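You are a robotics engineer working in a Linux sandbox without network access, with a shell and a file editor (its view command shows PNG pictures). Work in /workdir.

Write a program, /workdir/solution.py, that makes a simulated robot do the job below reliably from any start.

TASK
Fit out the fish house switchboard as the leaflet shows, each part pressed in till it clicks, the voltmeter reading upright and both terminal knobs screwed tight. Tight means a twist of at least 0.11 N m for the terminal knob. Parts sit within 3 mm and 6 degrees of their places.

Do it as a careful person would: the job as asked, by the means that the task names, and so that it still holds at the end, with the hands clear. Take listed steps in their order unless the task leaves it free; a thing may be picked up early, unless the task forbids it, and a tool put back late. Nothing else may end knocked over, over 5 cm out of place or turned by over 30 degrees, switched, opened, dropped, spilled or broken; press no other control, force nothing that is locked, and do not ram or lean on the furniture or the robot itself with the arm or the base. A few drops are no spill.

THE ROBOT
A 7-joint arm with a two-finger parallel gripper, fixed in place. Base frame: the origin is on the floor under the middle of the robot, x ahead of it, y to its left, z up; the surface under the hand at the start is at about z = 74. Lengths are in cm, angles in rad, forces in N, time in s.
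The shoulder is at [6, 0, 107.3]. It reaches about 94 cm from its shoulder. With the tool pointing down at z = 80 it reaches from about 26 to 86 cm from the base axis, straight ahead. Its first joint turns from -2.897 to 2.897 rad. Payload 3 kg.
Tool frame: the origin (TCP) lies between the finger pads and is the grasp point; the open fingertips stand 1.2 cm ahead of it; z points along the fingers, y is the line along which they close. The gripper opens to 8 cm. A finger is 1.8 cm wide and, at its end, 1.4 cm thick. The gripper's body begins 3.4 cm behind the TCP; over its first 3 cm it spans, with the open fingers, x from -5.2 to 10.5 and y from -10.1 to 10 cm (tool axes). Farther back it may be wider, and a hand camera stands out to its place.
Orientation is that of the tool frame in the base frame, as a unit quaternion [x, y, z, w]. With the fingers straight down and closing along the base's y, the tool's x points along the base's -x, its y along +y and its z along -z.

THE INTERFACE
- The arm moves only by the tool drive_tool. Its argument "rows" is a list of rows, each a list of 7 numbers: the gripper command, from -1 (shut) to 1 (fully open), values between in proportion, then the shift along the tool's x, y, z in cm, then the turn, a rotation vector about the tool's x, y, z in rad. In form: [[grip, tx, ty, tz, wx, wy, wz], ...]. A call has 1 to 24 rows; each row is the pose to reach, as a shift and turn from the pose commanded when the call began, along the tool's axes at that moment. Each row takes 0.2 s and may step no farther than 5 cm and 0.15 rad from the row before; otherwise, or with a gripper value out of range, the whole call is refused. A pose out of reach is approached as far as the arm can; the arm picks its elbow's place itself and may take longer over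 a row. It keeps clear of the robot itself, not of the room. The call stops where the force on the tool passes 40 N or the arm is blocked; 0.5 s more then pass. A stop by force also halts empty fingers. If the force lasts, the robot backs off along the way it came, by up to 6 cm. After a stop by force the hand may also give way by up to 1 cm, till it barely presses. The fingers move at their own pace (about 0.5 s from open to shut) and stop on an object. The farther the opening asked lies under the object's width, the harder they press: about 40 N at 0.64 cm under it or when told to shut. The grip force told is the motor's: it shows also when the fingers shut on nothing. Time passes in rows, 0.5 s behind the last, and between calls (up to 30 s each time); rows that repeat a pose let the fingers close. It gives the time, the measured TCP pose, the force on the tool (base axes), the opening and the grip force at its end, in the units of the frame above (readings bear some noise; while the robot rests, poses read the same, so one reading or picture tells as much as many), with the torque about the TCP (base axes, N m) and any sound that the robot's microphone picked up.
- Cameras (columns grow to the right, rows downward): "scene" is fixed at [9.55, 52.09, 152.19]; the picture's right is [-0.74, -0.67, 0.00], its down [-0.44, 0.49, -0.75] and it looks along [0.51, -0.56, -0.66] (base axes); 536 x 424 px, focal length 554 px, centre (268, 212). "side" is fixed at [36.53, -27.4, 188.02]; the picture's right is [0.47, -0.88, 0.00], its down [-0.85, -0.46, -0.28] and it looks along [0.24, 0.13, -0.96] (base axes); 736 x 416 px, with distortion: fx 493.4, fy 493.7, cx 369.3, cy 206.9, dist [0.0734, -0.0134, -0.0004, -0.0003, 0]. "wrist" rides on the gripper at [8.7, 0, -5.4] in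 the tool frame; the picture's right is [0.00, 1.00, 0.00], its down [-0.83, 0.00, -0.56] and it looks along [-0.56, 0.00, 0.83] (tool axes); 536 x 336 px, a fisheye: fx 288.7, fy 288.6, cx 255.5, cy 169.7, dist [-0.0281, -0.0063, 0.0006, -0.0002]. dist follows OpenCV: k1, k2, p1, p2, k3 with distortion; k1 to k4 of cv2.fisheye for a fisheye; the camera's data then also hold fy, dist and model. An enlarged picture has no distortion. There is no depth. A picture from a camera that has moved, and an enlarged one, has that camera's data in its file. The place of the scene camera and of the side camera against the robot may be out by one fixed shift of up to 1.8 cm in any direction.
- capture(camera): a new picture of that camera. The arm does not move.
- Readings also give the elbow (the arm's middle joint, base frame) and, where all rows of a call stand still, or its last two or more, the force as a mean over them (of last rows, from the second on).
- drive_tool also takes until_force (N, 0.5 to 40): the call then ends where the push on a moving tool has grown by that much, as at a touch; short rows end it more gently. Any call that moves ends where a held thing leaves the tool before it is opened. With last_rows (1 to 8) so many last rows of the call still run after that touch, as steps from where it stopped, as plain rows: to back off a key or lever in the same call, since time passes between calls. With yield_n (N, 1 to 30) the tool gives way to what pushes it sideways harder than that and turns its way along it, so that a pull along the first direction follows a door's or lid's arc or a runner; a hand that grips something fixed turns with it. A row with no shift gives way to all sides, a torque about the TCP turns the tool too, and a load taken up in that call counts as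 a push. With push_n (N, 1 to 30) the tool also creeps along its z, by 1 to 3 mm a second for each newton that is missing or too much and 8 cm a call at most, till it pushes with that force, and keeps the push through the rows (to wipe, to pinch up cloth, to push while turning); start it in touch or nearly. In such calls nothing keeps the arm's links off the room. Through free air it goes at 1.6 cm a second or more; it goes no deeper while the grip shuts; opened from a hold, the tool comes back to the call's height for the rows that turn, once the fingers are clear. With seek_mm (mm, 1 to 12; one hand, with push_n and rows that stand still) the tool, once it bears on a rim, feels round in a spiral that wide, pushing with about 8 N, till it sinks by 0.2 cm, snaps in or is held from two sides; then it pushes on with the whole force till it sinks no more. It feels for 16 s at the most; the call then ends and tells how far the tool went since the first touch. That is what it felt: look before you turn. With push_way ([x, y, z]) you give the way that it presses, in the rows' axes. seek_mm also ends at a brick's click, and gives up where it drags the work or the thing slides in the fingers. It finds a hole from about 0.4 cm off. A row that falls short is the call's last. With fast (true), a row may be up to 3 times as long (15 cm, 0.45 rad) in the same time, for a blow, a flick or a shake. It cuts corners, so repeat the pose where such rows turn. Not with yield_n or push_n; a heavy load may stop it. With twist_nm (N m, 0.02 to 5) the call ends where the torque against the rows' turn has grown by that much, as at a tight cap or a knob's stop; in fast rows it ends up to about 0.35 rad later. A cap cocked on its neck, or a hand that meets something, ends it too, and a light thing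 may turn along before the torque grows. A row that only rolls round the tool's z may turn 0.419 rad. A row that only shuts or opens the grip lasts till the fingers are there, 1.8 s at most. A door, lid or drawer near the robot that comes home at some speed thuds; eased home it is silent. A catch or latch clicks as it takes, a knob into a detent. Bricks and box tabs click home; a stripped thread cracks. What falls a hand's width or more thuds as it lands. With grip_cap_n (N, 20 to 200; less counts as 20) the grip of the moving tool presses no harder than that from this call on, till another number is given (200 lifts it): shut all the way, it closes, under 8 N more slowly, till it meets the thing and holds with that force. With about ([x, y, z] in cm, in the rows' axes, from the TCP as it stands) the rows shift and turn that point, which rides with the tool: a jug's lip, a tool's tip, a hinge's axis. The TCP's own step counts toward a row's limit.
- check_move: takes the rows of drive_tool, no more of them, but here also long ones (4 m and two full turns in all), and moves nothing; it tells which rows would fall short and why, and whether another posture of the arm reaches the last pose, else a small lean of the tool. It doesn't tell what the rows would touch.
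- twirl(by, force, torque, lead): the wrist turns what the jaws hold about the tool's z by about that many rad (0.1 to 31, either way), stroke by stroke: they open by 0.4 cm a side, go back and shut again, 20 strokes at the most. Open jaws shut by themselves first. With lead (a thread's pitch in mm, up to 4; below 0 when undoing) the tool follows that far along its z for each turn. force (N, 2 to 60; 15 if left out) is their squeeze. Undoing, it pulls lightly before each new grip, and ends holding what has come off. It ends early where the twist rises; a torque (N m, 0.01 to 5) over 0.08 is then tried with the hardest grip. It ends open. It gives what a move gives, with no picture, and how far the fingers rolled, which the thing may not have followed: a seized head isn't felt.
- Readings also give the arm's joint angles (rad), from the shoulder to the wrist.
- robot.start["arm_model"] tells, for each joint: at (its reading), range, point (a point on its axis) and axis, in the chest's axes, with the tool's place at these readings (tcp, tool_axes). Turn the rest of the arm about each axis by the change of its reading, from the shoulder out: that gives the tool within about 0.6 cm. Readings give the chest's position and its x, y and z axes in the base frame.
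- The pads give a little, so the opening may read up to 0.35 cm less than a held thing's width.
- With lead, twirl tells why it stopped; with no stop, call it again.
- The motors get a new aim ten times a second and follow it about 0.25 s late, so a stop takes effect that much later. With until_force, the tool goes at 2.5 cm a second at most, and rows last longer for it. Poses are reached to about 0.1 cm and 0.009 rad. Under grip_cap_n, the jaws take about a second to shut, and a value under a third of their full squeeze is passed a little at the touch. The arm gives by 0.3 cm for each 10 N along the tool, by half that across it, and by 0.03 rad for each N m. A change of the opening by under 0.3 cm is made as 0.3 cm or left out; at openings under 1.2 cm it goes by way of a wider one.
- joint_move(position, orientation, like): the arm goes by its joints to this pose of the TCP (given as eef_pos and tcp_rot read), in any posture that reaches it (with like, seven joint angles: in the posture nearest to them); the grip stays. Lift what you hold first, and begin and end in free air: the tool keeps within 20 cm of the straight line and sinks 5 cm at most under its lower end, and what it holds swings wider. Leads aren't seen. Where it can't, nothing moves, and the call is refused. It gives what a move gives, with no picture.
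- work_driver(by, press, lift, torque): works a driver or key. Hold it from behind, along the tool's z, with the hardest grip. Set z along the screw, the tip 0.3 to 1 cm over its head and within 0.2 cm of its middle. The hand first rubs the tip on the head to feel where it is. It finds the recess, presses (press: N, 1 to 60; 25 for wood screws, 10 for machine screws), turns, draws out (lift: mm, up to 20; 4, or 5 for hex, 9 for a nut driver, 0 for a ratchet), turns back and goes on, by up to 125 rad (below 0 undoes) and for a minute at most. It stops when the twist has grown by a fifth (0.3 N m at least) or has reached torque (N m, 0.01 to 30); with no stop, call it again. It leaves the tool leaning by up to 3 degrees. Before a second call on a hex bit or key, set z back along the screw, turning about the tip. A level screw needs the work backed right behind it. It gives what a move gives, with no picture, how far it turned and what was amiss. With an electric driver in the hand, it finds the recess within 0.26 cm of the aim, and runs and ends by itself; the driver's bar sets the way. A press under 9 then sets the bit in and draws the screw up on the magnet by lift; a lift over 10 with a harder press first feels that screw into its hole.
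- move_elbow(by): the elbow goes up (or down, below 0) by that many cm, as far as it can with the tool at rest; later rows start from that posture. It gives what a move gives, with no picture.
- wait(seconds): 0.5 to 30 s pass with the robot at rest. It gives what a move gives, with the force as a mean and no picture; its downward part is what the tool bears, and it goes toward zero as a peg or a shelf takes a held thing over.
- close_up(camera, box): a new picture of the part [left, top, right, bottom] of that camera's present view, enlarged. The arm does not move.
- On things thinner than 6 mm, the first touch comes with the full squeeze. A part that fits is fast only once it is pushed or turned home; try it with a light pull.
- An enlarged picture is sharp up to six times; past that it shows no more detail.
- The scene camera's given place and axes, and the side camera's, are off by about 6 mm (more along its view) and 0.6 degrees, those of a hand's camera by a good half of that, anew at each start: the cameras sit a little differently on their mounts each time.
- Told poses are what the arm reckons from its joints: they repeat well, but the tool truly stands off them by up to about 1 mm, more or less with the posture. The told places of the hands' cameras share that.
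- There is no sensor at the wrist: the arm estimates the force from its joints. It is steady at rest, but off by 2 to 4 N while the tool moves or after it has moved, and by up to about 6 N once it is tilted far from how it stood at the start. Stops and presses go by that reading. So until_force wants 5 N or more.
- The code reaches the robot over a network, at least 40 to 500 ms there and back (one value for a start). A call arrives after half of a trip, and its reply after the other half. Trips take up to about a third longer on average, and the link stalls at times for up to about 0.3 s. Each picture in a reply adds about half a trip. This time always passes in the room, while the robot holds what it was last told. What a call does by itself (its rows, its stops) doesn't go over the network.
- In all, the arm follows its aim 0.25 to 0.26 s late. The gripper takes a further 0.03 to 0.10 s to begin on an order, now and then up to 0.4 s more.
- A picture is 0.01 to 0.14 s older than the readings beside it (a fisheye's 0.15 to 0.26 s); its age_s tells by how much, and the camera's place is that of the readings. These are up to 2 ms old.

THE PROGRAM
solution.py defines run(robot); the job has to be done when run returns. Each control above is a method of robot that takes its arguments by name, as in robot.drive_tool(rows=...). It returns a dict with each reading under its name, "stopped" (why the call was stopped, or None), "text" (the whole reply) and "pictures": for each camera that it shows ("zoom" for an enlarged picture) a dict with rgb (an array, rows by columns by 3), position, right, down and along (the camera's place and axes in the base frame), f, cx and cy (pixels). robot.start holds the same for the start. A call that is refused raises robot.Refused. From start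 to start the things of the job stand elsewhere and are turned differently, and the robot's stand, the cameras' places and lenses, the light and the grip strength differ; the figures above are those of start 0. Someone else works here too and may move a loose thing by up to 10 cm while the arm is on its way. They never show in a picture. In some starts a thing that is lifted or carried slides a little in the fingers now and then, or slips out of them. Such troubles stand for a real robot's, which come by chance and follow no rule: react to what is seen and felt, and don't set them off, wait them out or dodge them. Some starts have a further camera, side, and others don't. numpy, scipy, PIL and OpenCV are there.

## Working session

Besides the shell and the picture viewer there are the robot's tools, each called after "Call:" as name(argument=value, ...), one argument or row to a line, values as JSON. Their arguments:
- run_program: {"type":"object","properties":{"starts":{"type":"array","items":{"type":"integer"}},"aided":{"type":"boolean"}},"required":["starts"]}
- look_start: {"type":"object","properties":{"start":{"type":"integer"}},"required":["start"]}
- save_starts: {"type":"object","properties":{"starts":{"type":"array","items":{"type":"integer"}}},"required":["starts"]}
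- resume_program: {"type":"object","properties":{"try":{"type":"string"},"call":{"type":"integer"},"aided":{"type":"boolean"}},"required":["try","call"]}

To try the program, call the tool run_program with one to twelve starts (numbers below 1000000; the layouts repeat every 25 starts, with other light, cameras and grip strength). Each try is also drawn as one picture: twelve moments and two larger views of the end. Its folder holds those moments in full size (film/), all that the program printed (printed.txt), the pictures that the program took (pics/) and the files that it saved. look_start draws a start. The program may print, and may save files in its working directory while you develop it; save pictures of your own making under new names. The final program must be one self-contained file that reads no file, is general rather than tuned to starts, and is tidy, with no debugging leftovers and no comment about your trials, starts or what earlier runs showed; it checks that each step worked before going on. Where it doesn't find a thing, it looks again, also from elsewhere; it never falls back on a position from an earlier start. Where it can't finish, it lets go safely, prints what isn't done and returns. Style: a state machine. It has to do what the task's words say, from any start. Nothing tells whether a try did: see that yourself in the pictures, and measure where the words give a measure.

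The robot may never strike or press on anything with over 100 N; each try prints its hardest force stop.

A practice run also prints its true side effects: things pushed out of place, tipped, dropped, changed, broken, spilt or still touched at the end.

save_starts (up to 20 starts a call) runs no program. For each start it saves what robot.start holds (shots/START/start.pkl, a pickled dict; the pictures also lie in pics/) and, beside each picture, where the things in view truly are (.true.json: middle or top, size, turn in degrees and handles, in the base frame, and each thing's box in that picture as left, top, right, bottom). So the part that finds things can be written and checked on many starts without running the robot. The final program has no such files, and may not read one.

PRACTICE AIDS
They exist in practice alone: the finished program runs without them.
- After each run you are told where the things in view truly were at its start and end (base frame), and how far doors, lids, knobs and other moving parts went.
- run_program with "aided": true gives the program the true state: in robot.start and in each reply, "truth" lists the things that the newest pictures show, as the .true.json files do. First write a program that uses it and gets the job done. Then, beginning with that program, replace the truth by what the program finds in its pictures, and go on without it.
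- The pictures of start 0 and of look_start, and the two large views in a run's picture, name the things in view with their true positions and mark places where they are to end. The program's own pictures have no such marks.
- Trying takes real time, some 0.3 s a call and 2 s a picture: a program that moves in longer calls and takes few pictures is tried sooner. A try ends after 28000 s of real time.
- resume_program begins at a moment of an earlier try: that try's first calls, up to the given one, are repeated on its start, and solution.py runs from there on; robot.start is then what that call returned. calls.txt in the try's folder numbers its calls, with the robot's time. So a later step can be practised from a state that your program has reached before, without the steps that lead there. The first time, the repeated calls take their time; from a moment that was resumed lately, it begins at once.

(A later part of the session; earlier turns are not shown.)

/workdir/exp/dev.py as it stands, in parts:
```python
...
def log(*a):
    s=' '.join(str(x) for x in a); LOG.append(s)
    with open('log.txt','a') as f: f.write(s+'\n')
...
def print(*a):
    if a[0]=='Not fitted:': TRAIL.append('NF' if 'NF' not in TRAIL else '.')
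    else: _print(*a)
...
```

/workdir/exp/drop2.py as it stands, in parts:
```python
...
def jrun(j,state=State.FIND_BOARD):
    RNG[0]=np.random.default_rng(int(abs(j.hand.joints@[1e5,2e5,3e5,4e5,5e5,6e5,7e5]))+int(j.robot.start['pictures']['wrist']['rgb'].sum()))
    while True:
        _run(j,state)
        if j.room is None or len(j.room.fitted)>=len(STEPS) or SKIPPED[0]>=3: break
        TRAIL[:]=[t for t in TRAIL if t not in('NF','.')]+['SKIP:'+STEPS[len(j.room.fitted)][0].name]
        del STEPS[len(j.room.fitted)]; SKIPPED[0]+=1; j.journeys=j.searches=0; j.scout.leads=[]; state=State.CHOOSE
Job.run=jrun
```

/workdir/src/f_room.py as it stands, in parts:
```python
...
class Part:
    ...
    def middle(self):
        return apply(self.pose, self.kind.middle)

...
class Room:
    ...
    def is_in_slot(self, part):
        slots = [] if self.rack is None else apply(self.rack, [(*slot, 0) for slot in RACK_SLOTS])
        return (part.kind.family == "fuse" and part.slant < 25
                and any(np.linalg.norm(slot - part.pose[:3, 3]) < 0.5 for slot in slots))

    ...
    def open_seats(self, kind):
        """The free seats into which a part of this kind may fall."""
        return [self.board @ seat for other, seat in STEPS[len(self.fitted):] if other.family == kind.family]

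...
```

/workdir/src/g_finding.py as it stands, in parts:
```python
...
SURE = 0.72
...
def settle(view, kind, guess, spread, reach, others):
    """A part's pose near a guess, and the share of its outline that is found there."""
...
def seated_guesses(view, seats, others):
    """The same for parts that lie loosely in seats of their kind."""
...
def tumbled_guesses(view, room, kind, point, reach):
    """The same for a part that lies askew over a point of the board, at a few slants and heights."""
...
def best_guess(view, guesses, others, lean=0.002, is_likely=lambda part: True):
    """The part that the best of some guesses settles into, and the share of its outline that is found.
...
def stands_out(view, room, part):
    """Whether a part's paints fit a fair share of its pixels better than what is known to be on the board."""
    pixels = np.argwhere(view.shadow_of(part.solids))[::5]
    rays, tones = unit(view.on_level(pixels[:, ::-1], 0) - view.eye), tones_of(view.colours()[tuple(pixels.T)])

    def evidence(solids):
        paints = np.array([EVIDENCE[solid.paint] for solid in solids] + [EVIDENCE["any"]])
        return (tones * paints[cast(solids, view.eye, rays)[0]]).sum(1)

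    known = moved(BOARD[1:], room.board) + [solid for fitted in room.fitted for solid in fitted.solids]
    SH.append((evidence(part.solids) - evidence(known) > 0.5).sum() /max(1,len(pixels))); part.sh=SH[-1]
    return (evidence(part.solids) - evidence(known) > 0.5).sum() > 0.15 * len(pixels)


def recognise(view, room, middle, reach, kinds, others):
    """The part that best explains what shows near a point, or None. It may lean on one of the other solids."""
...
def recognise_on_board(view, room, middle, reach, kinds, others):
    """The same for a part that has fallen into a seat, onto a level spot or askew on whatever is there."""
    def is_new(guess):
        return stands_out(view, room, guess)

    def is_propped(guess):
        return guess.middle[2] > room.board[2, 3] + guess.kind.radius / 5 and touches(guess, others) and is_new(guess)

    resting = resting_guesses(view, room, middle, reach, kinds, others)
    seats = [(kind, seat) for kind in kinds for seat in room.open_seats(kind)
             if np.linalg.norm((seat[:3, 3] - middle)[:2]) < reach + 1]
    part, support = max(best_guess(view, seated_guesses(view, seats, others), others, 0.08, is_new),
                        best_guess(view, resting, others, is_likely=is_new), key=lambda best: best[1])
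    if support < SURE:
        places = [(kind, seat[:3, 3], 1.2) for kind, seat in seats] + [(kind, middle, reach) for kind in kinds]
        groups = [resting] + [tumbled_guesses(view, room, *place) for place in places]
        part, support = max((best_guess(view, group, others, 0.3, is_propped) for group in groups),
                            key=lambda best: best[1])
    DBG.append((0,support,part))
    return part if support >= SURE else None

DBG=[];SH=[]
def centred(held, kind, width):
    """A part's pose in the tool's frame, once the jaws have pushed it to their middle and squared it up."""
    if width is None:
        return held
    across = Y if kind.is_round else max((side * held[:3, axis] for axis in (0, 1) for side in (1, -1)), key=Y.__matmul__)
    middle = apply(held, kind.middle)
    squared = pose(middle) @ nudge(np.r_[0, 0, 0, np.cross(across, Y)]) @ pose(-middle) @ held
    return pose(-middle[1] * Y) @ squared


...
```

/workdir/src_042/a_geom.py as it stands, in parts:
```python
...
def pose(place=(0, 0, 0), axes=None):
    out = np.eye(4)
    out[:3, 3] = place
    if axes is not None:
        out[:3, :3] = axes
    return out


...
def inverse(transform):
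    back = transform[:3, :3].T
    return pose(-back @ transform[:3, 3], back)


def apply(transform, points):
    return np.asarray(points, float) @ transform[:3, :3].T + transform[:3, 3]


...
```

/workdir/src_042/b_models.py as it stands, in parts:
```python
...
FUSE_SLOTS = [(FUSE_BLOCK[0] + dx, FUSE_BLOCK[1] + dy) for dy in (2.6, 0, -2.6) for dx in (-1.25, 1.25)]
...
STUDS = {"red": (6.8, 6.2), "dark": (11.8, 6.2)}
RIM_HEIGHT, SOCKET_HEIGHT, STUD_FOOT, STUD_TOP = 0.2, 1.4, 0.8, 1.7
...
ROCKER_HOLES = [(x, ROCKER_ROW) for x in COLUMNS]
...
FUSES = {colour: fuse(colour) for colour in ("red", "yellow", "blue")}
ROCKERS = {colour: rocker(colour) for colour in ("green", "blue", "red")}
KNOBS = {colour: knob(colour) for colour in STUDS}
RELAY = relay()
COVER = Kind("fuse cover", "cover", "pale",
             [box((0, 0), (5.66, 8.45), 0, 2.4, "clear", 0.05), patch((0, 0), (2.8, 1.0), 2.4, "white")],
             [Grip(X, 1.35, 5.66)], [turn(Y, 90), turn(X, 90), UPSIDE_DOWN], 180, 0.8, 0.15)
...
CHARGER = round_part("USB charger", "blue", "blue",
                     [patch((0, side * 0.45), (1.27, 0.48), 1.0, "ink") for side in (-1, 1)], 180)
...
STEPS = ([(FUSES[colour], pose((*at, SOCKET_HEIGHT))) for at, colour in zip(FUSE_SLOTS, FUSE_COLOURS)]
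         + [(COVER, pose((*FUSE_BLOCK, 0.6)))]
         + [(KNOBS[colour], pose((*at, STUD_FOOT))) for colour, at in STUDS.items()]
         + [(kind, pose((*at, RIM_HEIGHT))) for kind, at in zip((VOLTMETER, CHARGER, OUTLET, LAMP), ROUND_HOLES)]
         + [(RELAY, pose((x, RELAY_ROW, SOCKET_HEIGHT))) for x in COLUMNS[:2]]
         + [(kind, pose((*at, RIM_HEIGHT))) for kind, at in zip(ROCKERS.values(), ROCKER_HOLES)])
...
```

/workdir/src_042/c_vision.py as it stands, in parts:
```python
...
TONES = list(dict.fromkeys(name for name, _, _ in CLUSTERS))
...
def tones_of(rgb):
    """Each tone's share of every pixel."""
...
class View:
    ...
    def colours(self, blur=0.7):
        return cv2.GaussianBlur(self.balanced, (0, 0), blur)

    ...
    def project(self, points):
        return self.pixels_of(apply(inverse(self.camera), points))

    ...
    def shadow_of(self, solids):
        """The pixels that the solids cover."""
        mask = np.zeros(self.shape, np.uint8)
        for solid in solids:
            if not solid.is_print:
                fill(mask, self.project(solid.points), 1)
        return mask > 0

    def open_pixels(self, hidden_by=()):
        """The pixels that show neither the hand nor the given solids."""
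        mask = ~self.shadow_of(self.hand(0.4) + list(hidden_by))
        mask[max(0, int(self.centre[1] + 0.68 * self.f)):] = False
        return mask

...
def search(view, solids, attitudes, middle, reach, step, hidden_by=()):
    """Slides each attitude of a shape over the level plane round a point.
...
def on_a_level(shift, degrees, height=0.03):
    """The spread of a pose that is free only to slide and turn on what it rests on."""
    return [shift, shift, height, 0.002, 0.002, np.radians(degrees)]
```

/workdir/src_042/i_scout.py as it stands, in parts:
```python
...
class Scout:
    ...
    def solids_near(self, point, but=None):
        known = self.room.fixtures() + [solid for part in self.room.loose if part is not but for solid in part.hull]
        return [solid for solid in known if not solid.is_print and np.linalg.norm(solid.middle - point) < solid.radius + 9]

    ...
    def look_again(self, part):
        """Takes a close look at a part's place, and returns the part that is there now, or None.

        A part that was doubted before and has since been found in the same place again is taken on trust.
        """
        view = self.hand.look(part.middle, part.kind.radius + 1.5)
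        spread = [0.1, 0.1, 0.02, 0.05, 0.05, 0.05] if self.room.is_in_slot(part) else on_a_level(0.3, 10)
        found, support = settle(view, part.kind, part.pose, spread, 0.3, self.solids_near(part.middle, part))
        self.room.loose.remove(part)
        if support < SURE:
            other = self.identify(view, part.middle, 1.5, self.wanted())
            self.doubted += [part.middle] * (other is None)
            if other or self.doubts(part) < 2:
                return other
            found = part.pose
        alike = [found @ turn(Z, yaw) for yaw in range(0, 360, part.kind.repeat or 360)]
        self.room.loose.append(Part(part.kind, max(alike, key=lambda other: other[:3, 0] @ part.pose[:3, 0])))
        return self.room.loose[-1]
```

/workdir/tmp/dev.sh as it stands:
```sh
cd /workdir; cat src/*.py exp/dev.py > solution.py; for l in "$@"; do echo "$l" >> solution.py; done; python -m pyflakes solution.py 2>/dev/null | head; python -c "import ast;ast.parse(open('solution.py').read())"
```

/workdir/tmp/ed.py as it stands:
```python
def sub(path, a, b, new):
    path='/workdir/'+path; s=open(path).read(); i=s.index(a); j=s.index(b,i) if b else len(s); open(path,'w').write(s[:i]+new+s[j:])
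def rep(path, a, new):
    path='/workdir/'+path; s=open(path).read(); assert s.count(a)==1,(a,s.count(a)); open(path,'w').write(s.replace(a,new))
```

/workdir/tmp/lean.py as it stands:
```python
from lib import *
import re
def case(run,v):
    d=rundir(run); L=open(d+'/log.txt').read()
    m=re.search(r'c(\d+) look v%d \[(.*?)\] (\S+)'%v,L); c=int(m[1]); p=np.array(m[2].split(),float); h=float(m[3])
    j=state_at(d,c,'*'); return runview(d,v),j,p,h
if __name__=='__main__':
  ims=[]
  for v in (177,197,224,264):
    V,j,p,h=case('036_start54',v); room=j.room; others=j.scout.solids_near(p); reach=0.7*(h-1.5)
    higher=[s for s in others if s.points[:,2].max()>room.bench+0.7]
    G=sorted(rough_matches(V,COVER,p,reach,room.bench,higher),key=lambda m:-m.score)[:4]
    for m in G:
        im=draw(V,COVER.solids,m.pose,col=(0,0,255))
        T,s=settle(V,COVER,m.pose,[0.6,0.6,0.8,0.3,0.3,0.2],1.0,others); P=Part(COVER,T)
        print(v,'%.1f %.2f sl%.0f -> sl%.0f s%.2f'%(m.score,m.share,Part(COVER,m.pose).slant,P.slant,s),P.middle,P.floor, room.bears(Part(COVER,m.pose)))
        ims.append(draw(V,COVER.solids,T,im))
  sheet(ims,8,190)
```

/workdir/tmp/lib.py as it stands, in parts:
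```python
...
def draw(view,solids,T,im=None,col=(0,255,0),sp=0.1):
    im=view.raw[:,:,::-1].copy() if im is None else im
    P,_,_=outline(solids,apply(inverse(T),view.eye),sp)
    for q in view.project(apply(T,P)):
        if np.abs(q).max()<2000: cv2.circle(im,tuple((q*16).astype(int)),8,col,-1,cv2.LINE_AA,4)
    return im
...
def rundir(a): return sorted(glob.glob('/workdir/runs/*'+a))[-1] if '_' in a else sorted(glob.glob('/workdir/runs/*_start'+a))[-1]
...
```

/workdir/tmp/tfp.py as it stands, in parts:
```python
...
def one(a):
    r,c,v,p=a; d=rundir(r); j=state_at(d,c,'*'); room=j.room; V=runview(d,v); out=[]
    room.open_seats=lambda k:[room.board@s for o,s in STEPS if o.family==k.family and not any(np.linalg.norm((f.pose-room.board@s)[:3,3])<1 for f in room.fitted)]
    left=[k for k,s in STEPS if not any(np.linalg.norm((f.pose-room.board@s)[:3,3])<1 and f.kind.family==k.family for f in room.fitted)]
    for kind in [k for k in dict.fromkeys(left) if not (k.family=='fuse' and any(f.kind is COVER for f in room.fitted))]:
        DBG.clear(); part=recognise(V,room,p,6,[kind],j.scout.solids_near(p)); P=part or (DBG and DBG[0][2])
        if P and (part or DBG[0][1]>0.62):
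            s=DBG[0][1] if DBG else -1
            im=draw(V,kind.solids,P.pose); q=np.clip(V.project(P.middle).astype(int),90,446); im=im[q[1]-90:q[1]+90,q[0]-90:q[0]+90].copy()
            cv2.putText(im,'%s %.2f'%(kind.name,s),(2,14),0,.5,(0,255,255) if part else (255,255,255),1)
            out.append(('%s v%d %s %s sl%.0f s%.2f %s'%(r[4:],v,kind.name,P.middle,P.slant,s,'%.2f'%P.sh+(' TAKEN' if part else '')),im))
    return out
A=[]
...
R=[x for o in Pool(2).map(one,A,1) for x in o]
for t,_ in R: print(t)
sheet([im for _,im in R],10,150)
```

View /workdir/tmp/a.png

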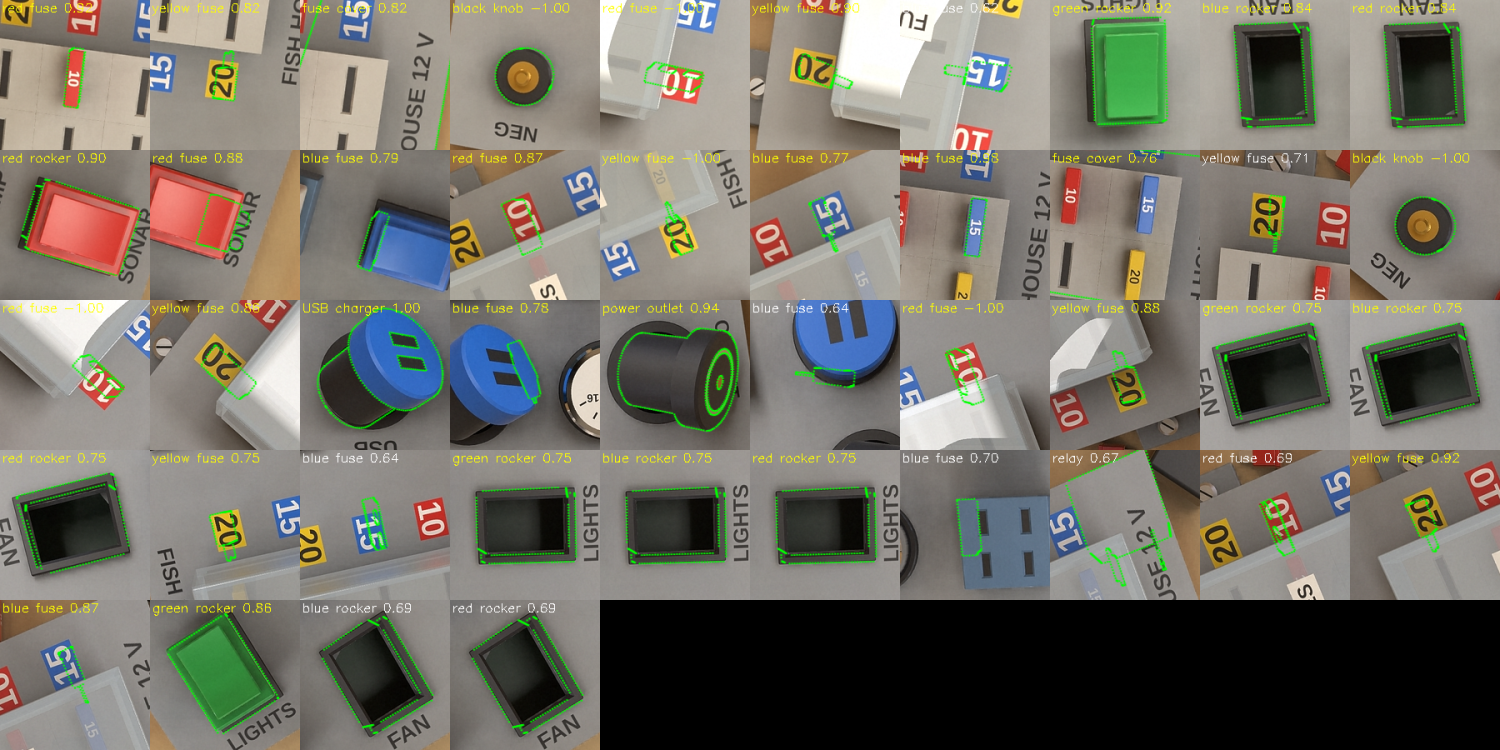

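```bash
cd /workdir/tmp; sed -i "s/'%.2f'%P.sh+/(stands_out(V,room,P),'%.2f'%SH[-1])[1]+/" tfp.py
FIRST=3 OMP_NUM_THREADS=1 timeout 575 python tfp.py 041_start59 041_start50 041_start57 041_start54 | cut -c6-
```

```text
59 v52 red fuse [ 60.85 -22.75  80.3 ] sl11 s0.94 0.79 TAKEN
59 v52 fuse cover [ 57.99 -22.07  80.08] sl162 s0.65 0.58
59 v78 red knob [ 70.06 -19.02  81.38] sl6 s0.81 0.43 TAKEN
59 v111 relay [63.67 -6.65 80.81] sl30 s0.65 0.79
59 v118 green rocker [58.28 -0.42 79.9 ] sl9 s0.98 0.92 TAKEN
59 v136 red rocker [ 58.04 -11.88  80.01] sl14 s0.91 0.88 TAKEN
50 v53 blue fuse [ 58.2  -22.63  80.19] sl8 s0.94 0.70 TAKEN
50 v53 fuse cover [ 59.45 -21.17  80.66] sl117 s0.67 0.24
50 v66 red knob [ 70.1  -19.05  81.27] sl5 s0.83 0.40 TAKEN
50 v88 USB charger [69.55 -5.63 79.88] sl61 s1.00 0.63 TAKEN
50 v102 power outlet [ 70.39 -12.11  79.26] sl59 s0.94 0.30 TAKEN
50 v151 relay [ 56.43 -24.41  79.94] sl95 s0.67 0.83
50 v190 green rocker [58.09 -0.49 79.99] sl9 s1.00 0.94 TAKEN
57 v41 red fuse [ 60.92 -12.76  80.3 ] sl12 s0.89 0.81 TAKEN
57 v41 fuse cover [ 60.45 -11.61  79.43] sl125 s0.72 0.19
57 v41 red knob [53.48 -6.18 79.29] sl86 s0.69 0.84
57 v81 black knob [ 70.15 -13.77  80.22] sl22 s0.90 0.40 TAKEN
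57 v81 relay [ 64.51 -12.04  79.54] sl143 s0.63 0.20
57 v95 USB charger [70.13  4.31 79.43] sl55 s0.95 0.63 TAKEN
57 v101 relay [56.63  7.34 79.1 ] sl91 s0.64 0.86
57 v140 relay [ 56.98 -11.96  79.16] sl29 s0.68 0.22
57 v152 power outlet [70.06 -2.36 79.57] sl62 s0.99 0.31 TAKEN
57 v173 relay [ 56.35 -14.41  79.91] sl97 s0.72 0.83
57 v368 blue rocker [58.24  4.15 79.99] sl15 s0.87 0.84 TAKEN
57 v377 red rocker [58.26 -0.35 80.1 ] sl91 s0.79 0.42 TAKEN
54 v46 yellow fuse [ 51.72 -31.03  81.44] sl61 s0.93 0.94 TAKEN
54 v46 fuse cover [ 52.27 -32.9   80.74] sl115 s0.73 0.18 TAKEN
54 v61 black knob [ 57.55 -41.8   80.27] sl27 s1.00 0.41 TAKEN
54 v99 USB charger [ 69.9  -28.53  78.83] sl12 s0.82 0.77 TAKEN
54 v144 green rocker [ 65.21 -16.75  79.17] sl12 s0.98 0.91 TAKEN
54 v155 red rocker [ 57.25 -24.84  80.13] sl19 s0.91 0.89 TAKEN
```

View /workdir/tmp/a.png

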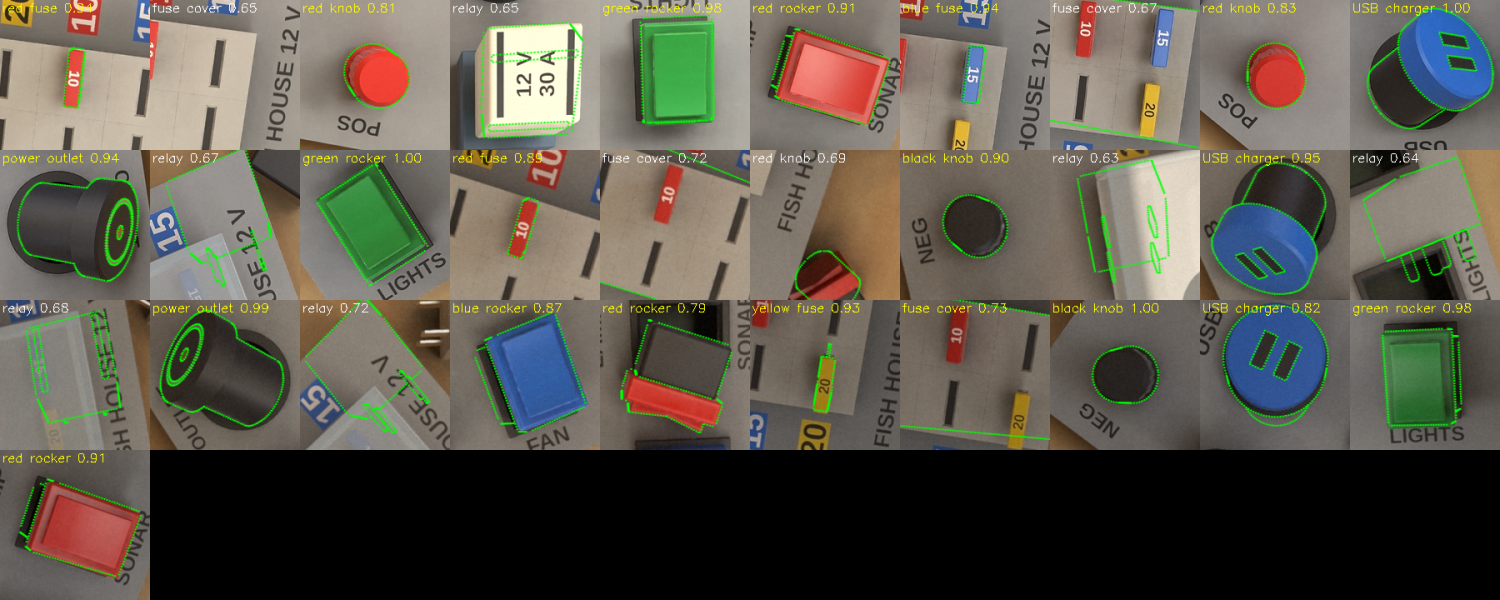

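```bash
cd /workdir/tmp && cat > seats.py <<'E'
from lean import *
C=[('59',52,FUSES['red']),('59',78,KNOBS['red']),('59',111,RELAY),('59',118,ROCKERS['green']),('59',136,ROCKERS['red']),('50',53,FUSES['blue']),('50',66,KNOBS['red']),('57',41,FUSES['red']),('57',81,KNOBS['dark']),('57',368,ROCKERS['blue']),('54',46,FUSES['yellow']),('54',61,KNOBS['dark']),('54',99,CHARGER),('54',144,ROCKERS['green'])]
for r,v,kind in C:
    V,j,p,h=case('041_start'+r,v); room=j.room; others=j.scout.solids_near(p)
    room.open_seats=lambda k:[room.board@s for o,s in STEPS if o.family==k.family and not any(np.linalg.norm((f.pose-room.board@s)[:3,3])<1 for f in room.fitted)]
    seats=[(kind,s) for s in room.open_seats(kind) if np.linalg.norm((s[:3,3]-p)[:2])<7]
    out=[]
    for lean in (0.08,0.2):
        P,s=best_guess(V,seated_guesses(V,seats,others),others,lean)
        if P: stands_out(V,room,P)
        out.append(P and 'z%.2f sl%.0f s%.2f new%.2f'%(P.middle[2],P.slant,s,SH[-1]))
    L=open(rundir('041_start'+r)+'/log.txt').read(); m=re.search(r'look v%d .*\n(.*)\n'%v,L)
    print(r,v,kind.name,out,m[1].split('->')[1])
E
FIRST=3 OMP_NUM_THREADS=1 python seats.py
```

```text
59 52 red fuse [None, None]  red fuse [ 60.85 -22.57  80.24] sl0 y-90
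59 78 red knob [None, None]  red knob [ 70.11 -18.85  80.47] sl13 y-89
59 111 relay [None, None]  relay [63.93 -6.15 81.17] sl0 y-90
59 118 green rocker [None, None]  green rocker [58.29 -0.44 79.79] sl0 y90
59 136 red rocker [None, None]  red rocker [ 57.87 -11.86  79.8 ] sl0 y90
50 53 blue fuse [None, None]  blue fuse [ 58.32 -22.59  80.17] sl0 y-90
50 66 red knob [None, None]  red knob [ 70.17 -18.9   80.41] sl12 y-91
57 41 red fuse [None, None]  red fuse [ 60.92 -12.56  80.26] sl0 y-90
57 81 black knob [None, None]  black knob [ 70.04 -13.66  80.47] sl0 y4
57 368 blue rocker [None, None]  blue rocker [58.24  3.92 79.81] sl0 y91
54 46 yellow fuse [None, None]  yellow fuse [ 51.95 -30.77  80.53] sl0 y45
54 61 black knob [None, None]  black knob [ 57.54 -41.64  80.48] sl0 y-135
54 99 USB charger [None, None]  USB charger [ 69.71 -29.08  77.74] sl0 y-136
54 144 green rocker [None, None]  green rocker [ 65.32 -16.69  79.83] sl0 y44
```

```bash
cd /workdir/tmp && cat > e2.py <<'E'
s=open('seats.py').read()
s=s.replace("    out=[]\n","""    out=[]
    for k,seat in seats:
        higher = [solid for solid in others if solid.points[:, 2].max() > seat[2, 3] + kind.top]
        showing = [solid for solid in kind.solids if solid.middle[2] > 0]
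        m=search(V, showing, [pose((seat[2, 3] + kind.catch) * Z, seat[:3, :3])], apply(seat, kind.top * Z), 0.2, 0.08, higher)[0]
        if m.share>0.2:
            T,s=settle(V,kind,m.pose,[.3,.3,.2,.08,.08,.18],.25,others); print('     ',round(m.score,2),round(m.share,2),Part(kind,m.pose).middle,Part(kind,T).middle,round(s,2),len(seated_guesses(V,[(k,seat)],others)))
""")
open('seats2.py','w').write(s)
E
python e2.py; FIRST=3 OMP_NUM_THREADS=1 python seats2.py | cut -c1-110
```

```text
59 52 red fuse [None, None]  red fuse [ 60.85 -22.57  80.24] sl0 y-90
59 78 red knob [None, None]  red knob [ 70.11 -18.85  80.47] sl13 y-89
59 111 relay [None, None]  relay [63.93 -6.15 81.17] sl0 y-90
59 118 green rocker [None, None]  green rocker [58.29 -0.44 79.79] sl0 y90
59 136 red rocker [None, None]  red rocker [ 57.87 -11.86  79.8 ] sl0 y90
50 53 blue fuse [None, None]  blue fuse [ 58.32 -22.59  80.17] sl0 y-90
50 66 red knob [None, None]  red knob [ 70.17 -18.9   80.41] sl12 y-91
57 41 red fuse [None, None]  red fuse [ 60.92 -12.56  80.26] sl0 y-90
57 81 black knob [None, None]  black knob [ 70.04 -13.66  80.47] sl0 y4
57 368 blue rocker [None, None]  blue rocker [58.24  3.92 79.81] sl0 y91
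54 46 yellow fuse [None, None]  yellow fuse [ 51.95 -30.77  80.53] sl0 y45
54 61 black knob [None, None]  black knob [ 57.54 -41.64  80.48] sl0 y-135
54 99 USB charger [None, None]  USB charger [ 69.71 -29.08  77.74] sl0 y-136
54 144 green rocker [None, None]  green rocker [ 65.32 -16.69  79.83] sl0 y44
```

```bash
cd /workdir/tmp && cat > e3.py <<'E'
from lean import *
V,j,p,h=case('041_start59',52); room=j.room; kind=FUSES['red']
print(p,len(room.fitted),[ (s[:3,3]) for s in room.open_seats(kind)], kind.family,[o.family for o,s in STEPS][:4])
seat=room.board@pose((*FUSE_SLOTS[3],SOCKET_HEIGHT)); others=j.scout.solids_near(p)
for a in range(6):
  seat=room.board@pose((*FUSE_SLOTS[a],SOCKET_HEIGHT))
  higher = [solid for solid in others if solid.points[:, 2].max() > seat[2, 3] + kind.top]
  showing = [solid for solid in kind.solids if solid.middle[2] > 0]
  m=search(V, showing, [pose((seat[2, 3] + kind.catch) * Z, seat[:3, :3])], apply(seat, kind.top * Z), 0.2, 0.08, higher)[0]; print(m.score,m.share,m.pose[:3,3],len(higher))
E
FIRST=3 python e3.py
```

```text
[ 59.45 -21.99  78.17] 0 [array([ 60.95, -22.54,  79.57]), array([ 58.35, -20.04,  79.57]), array([ 58.35, -22.54,  79.57]), array([ 63.55, -20.04,  79.56]), array([ 63.55, -22.54,  79.57]), array([ 60.95, -20.04,  79.57])] fuse ['fuse', 'fuse', 'fuse', 'cover']
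-1.0707916015625 -0.4301058810903358 [ 63.55 -19.96  79.94] 1
-0.9228685546875001 -0.38047021548792054 [ 63.55 -22.7   79.95] 1
-0.7496542480468751 -0.34349993037338483 [ 60.95 -19.96  79.95] 1
0.143579541015625 0.0681893716829526 [ 60.95 -22.7   79.95] 1
-0.5489445800781251 -0.27579611137365606 [ 58.43 -19.96  79.95] 1
-0.46066572265625 -0.23993006388346355 [ 58.43 -22.7   79.95] 1
```

```bash
cd /workdir/tmp && sed -i 's/if m.share>0.2:/if 1:/; s/for r,v,kind in C:/for r,v,kind in C[1:4]:/' seats2.py && grep -n "seats=" seats2.py | cut -c1-200; FIRST=3 OMP_NUM_THREADS=1 python seats2.py | cut -c1-110
```

```text
5:    room.open_seats=lambda k:[room.board@s for o,s in STEPS if o.family==k.family and not any(np.linalg.norm((f.pose-room.board@s)[:3,3])<1 for f in room.fitted)]
6:    seats=[(kind,s) for s in room.open_seats(kind) if np.linalg.norm((s[:3,3]-p)[:2])<7]
      0.0 0.0 [ 70.07 -18.87  80.43] [ 70.05 -18.89  80.43] 0.1 0
      -0.71 -0.16 [ 70.07 -23.63  80.44] [ 70.   -23.62  80.31] 1.0 0
59 78 red knob [None, None]  red knob [ 70.11 -18.85  80.47] sl13 y-89
      0.42 0.03 [64.11 -6.35 80.75] [63.86 -6.27 80.75] 0.0 0
59 111 relay [None, None]  relay [63.93 -6.15 81.17] sl0 y-90
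      0.61 0.06 [57.95 -0.65 78.71] [57.98 -0.71 78.72] 0.98 0
      -0.23 -0.02 [58.11 -6.11 78.71] [58.18 -6.12 78.5 ] 0.99 0
59 118 green rocker [None, None]  green rocker [58.29 -0.44 79.79] sl0 y90
```

```bash
cd /workdir/tmp && cat > e3.py <<'E'
from lean import *
for v,kind,at in ((78,KNOBS['red'],(*STUDS['red'],STUD_FOOT)),(118,ROCKERS['green'],(*ROCKER_HOLES[0],RIM_HEIGHT))):
  V,j,p,h=case('041_start59',v); room=j.room; others=j.scout.solids_near(p); seat=room.board@pose(at)
  higher = [solid for solid in others if solid.points[:, 2].max() > seat[2, 3] + kind.top]
  q=V.project(apply(seat,kind.top*Z)).astype(int); print(q,V.open_pixels()[q[1],q[0]],[(s.paint,s.middle,V.shadow_of([s])[q[1],q[0]],apply(inverse(V.camera),s.points)[:,2].min().round(1)) for s in higher])
  print(dict(zip(TONES,tones_of(V.colours())[q[1],q[0]].round(2))),V.colours()[q[1],q[0]],V.raw[q[1],q[0]],V.lens.gains)
E
FIRST=3 python e3.py
```

```text
[360 372] True [('paper', array([ 92.36, -11.86,  87.13]), np.False_, np.float64(4.7)), ('any', array([ 95.69, -11.78,  79.59]), np.False_, np.float64(18.3)), ('any', array([ 97.19, -11.74,  82.41]), np.False_, np.float64(13.3)), ('any', array([ 98.69, -11.71,  85.23]), np.False_, np.float64(8.2)), ('any', array([ 60.95, -22.54,  79.86]), np.False_, np.float64(17.6)), ('any', array([ 58.35, -22.54,  79.86]), np.False_, np.float64(17.1)), ('any', array([ 60.95, -21.29,  79.97]), np.False_, np.float64(16.5)), ('any', array([ 70.11, -18.85,  80.47]), np.True_, np.float64(18.4))]
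{'wood': np.float32(0.0), 'red': np.float32(1.0), 'orange': np.float32(0.0), 'yellow': np.float32(0.0), 'green': np.float32(0.0), 'blue': np.float32(0.0), 'dark': np.float32(0.0), 'pale': np.float32(0.0)} [220.1   58.89  48.09] [242  68  56] [0.82 0.79 0.79]
[314 245] True [('any', array([ 63.95, -11.89,  78.11]), np.False_, np.float64(19.9)), ('any', array([63.95, -0.49, 80.25]), np.False_, np.float64(18.3)), ('any', array([63.95, -6.19, 80.25]), np.False_, np.float64(18.3)), ('any', array([58.29, -0.44, 79.79]), np.True_, np.float64(17.9))]
{'wood': np.float32(0.0), 'red': np.float32(0.0), 'orange': np.float32(0.0), 'yellow': np.float32(0.0), 'green': np.float32(1.0), 'blue': np.float32(0.0), 'dark': np.float32(0.0), 'pale': np.float32(0.0)} [ 46.38 124.08  52.31] [ 60 169  71] [0.82 0.79 0.79]
```

```bash
cd /workdir/tmp && sed -i 's/j=state_at(d,c,.\*.); return/j=state_at(d,c,"*"); j.room.loose=[q for q in j.room.loose if not j.room.is_over_board(q.middle)]; return/' lean.py && sed -i 's/room=j.room; V=runview(d,v); out=\[\]/room=j.room; room.loose=[q for q in room.loose if not room.is_over_board(q.middle)]; V=runview(d,v); out=[]/' tfp.py && cat >> seats.py <<'E'
    DBG.clear(); P=recognise(V,room,p,6,[kind],others); print('        now',P and (P.middle,round(P.slant)),round(float(DBG[0][1]),2))
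E
FIRST=3 OMP_NUM_THREADS=1 python seats.py | paste - - | sed 's/  */ /g'
```

```text
59 52 red fuse ['z80.25 sl1 s0.98 new0.84', 'z80.30 sl2 s1.00 new0.79'] red fuse [ 60.85 -22.57 80.24] sl0 y-90	 now (array([ 60.84, -22.57, 80.5 ]), 0) 1.0
59 78 red knob ['z80.45 sl2 s0.68 new0.39', 'z80.51 sl12 s0.94 new0.43'] red knob [ 70.11 -18.85 80.47] sl13 y-89	 now (array([ 70.11, -18.86, 80.42]), 34) 0.94
59 111 relay ['z81.16 sl1 s0.98 new0.88', 'z81.17 sl0 s0.98 new0.88'] relay [63.93 -6.15 81.17] sl0 y-90	 now (array([63.92, -6.15, 81.16]), 1) 0.98
59 118 green rocker ['z78.75 sl2 s0.72 new0.97', 'z79.61 sl10 s0.99 new0.95'] green rocker [58.29 -0.44 79.79] sl0 y90	 now (array([58.29, -0.44, 79.79]), 0) 0.92
59 136 red rocker ['z78.82 sl1 s0.57 new0.96', 'z79.84 sl3 s1.00 new0.94'] red rocker [ 57.87 -11.86 79.8 ] sl0 y90	 now (array([ 57.87, -11.86, 79.8 ]), 0) 1.0
50 53 blue fuse ['z80.17 sl1 s0.84 new0.81', 'z80.23 sl3 s0.96 new0.78'] blue fuse [ 58.32 -22.59 80.17] sl0 y-90	 now (array([ 58.34, -22.6 , 80.42]), 0) 0.89
50 66 red knob ['z80.39 sl2 s0.64 new0.36', 'z80.46 sl11 s0.95 new0.42'] red knob [ 70.17 -18.9 80.41] sl12 y-91	 now (array([ 70.16, -18.91, 80.49]), 11) 0.94
57 41 red fuse ['z80.27 sl1 s1.00 new0.86', 'z80.29 sl3 s1.00 new0.88'] red fuse [ 60.92 -12.56 80.26] sl0 y-90	 now (array([ 60.93, -12.55, 80.27]), 1) 1.0
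57 81 black knob ['z80.49 sl7 s0.88 new0.40', 'z80.56 sl7 s0.92 new0.39'] black knob [ 70.04 -13.66 80.47] sl0 y4	 now (array([ 70.04, -13.66, 80.47]), 0) 0.9
57 368 blue rocker ['z78.62 sl3 s0.79 new0.98', 'z79.77 sl7 s0.97 new0.94'] blue rocker [58.24 3.92 79.81] sl0 y91	 now (array([58.24, 3.92, 79.81]), 0) 0.9
54 46 yellow fuse ['z80.28 sl1 s0.99 new0.98', 'z80.31 sl3 s0.99 new0.96'] yellow fuse [ 51.95 -30.77 80.53] sl0 y45	 now (array([ 51.95, -30.77, 80.53]), 0) 1.0
54 61 black knob ['z80.50 sl2 s0.84 new0.39', 'z80.59 sl8 s0.94 new0.43'] black knob [ 57.54 -41.64 80.48] sl0 y-135	 now (array([ 57.54, -41.66, 80.5 ]), 2) 0.84
54 99 USB charger ['z77.86 sl0 s1.00 new0.88', 'z77.94 sl1 s0.99 new0.87'] USB charger [ 69.71 -29.08 77.74] sl0 y-136	 now (array([ 69.72, -29.04, 77.86]), 0) 1.0
54 144 green rocker ['z78.84 sl4 s0.92 new0.96', 'z79.75 sl8 s0.94 new0.93'] green rocker [ 65.32 -16.69 79.83] sl0 y44	 now (array([ 65.34, -16.71, 78.84]), 4) 0.92
```

```bash
cd /workdir/tmp && cat > e1.py <<'E'
from ed import sub, rep
G='src/g_finding.py'
rep(G,'''    SH.append((evidence(part.solids) - evidence(known) > 0.5).sum() /max(1,len(pixels))); part.sh=SH[-1]
''','')
rep(G,'> 0.15 * len(pixels)','> 0.22 * len(pixels)')
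sub(G,'    part, support = max(best_guess(view, seated_guesses','def centred(','''    part, support = best_guess(view, resting, others, is_likely=is_new)
    seated_part, seated_support = best_guess(view, seated_guesses(view, seats, others), others, 0.2, is_new)
    if max(support, seated_support) > SURE + 0.1:
        return seated_part if seated_support > support - 0.1 else part
    places = [(kind, seat[:3, 3], 1.2) for kind, seat in seats] + [(kind, middle, reach) for kind in kinds]
    groups = [resting] + [tumbled_guesses(view, room, *place) for place in places]
    askew = [best_guess(view, group, others, 0.3, is_propped) for group in groups]
    askew = [(part, support - 0.08 * (part.kind in (RELAY, COVER))) for part, support in askew if part]
    part, support = max([(part, support), (seated_part, seated_support)] + askew, key=lambda best: best[1])
    return part if support >= SURE else None


''')
rep('src/i_scout.py','''        spread = [0.1, 0.1, 0.02, 0.05, 0.05, 0.05] if self.room.is_in_slot(part) else on_a_level(0.3, 10)
''','''        if self.room.is_in_slot(part):
            spread = [0.1, 0.1, 0.02, 0.05, 0.05, 0.05]
        else:
            spread = on_a_level(0.3, 10) if part.is_at_rest else [0.25, 0.25, 0.25, 0.1, 0.1, 0.15]
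''')
E
python e1.py; sed -i "s/,\[(round(a,2).*$/)/" tumb.py; sed -i 's/j=state_at(d,c,.\*.); room=j.room$/j=state_at(d,c,"*"); room=j.room; room.loose=[q for q in room.loose if not room.is_over_board(q.middle)]/' tumb.py
cat > e2.py <<'E'
s=open('tfp.py').read()
a=s.index('        DBG.clear()'); b=s.index('    return out')
s=s[:a]+'''        P=recognise(V,room,p,6,[kind],j.scout.solids_near(p))
        if P:
            im=draw(V,kind.solids,P.pose); q=np.clip(V.project(P.middle).astype(int),90,446); im=im[q[1]-90:q[1]+90,q[0]-90:q[0]+90].copy()
            cv2.putText(im,'%s %s v%d'%(kind.name,r[-2:],v),(2,14),0,.5,(0,255,255),1)
            out.append(('%s v%d %s z%.1f sl%.0f;'%(r[-2:],v,kind.name,P.middle[2],P.slant),im))
'''+s[b:].replace('for t,_ in R: print(t)','print(*[t for t,_ in R])')
open('tfp.py','w').write(s)
E
python e2.py; (FIRST=3 OMP_NUM_THREADS=1 python tumb.py | cut -d' ' -f1-3,7- | sed 's/array//' | paste - - ); FIRST=3 OMP_NUM_THREADS=1 timeout 450 python tfp.py 041_start51 041_start53
```

```text
0 168 voltmeter (([ 0.02, -0.03,  0.21]), 61) 9.0	0 209 voltmeter (([-0.05,  0.03,  0.72]), 64) 9.8
0 309 voltmeter (([-0.02,  0.02,  0.7 ]), 64) 10.4	1 467 USB  4.05] (([0.07, 0.01, 0.15]), 55) 4.3
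1 469 USB -5.95] (([ 0.08, -0.12,  0.18]), 55) 5.7	1 515 USB  4.05] (([ 0.05, -0.03,  0.1 ]), 55) 4.3
1 517 USB -5.95] (([ 0.06, -0.14,  0.18]), 55) 5.4	2 827 red 1.84 -0.05] (([0.14, 0.02, 0.65]), 36) 4.3
2 864 red 1.84 -0.05] (([0.17, 0.02, 0.68]), 36) 4.6	2 974 red 1.84 -0.05] (([ 0.16, -0.05,  0.73]), 36) 4.7
3 81 voltmeter (([ 0.55, -0.19,  0.47]), 63) 9.4	3 123 voltmeter (([ 0.52, -0.22,  0.42]), 63) 9.3
3 199 voltmeter (([ 0.5 , -0.22,  0.47]), 63) 9.5	3 270 voltmeter (([ 0.56, -0.18,  0.44]), 63) 9.8
4 302 power  0.54] (([0.11, 0.05, 0.14]), 54) 7.4	4 383 power  0.54] (([ 0.09, -0.06, -0.24]), 53) 8.1
4 458 power  0.54] (([ 0.09, -0.05, -0.25]), 53) 7.7	5 155 red 1.14 -1.28] (([0.  , 0.1 , 0.36]), 10) 0.7
5 218 red 1.14 -1.28] (([-0.02, -0.04,  0.37]), 4) 0.7	6 167 lamp ] (([-0.1 , -0.06,  0.1 ]), 114) 2.3
6 214 lamp ] (([-0.11, -0.05,  0.11]), 113) 2.3	6 271 lamp ] (([-0.12, -0.05,  0.08]), 114) 2.3
6 338 lamp ] (([-0.09, -0.05,  0.08]), 113) 2.3	
24
51 v51 blue fuse z80.3 sl4; 51 v102 red knob z80.6 sl9; 51 v168 voltmeter z79.7 sl61; 51 v801 USB charger z79.6 sl55; 51 v801 relay z81.3 sl0; 51 v813 blue rocker z79.8 sl12; 51 v827 red rocker z79.7 sl36; 51 v836 USB charger z79.7 sl55; 51 v868 USB charger z79.6 sl55; 53 v50 fuse cover z80.1 sl1; 53 v57 red knob z80.5 sl10; 53 v81 voltmeter z80.0 sl63; 53 v546 relay z81.2 sl1;
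```

```bash
cd /workdir && sed -i 's/SKIPPED\[0\]+=1; j.journeys/SKIPPED[0]+=1; globals()["STOP_AFTER"]-=1; j.journeys/' exp/drop2.py && sh tmp/dev.sh FIRST=3 STOP_AFTER=15 && cat exp/drop2.py >> solution.py
```

```text
(no output)
```

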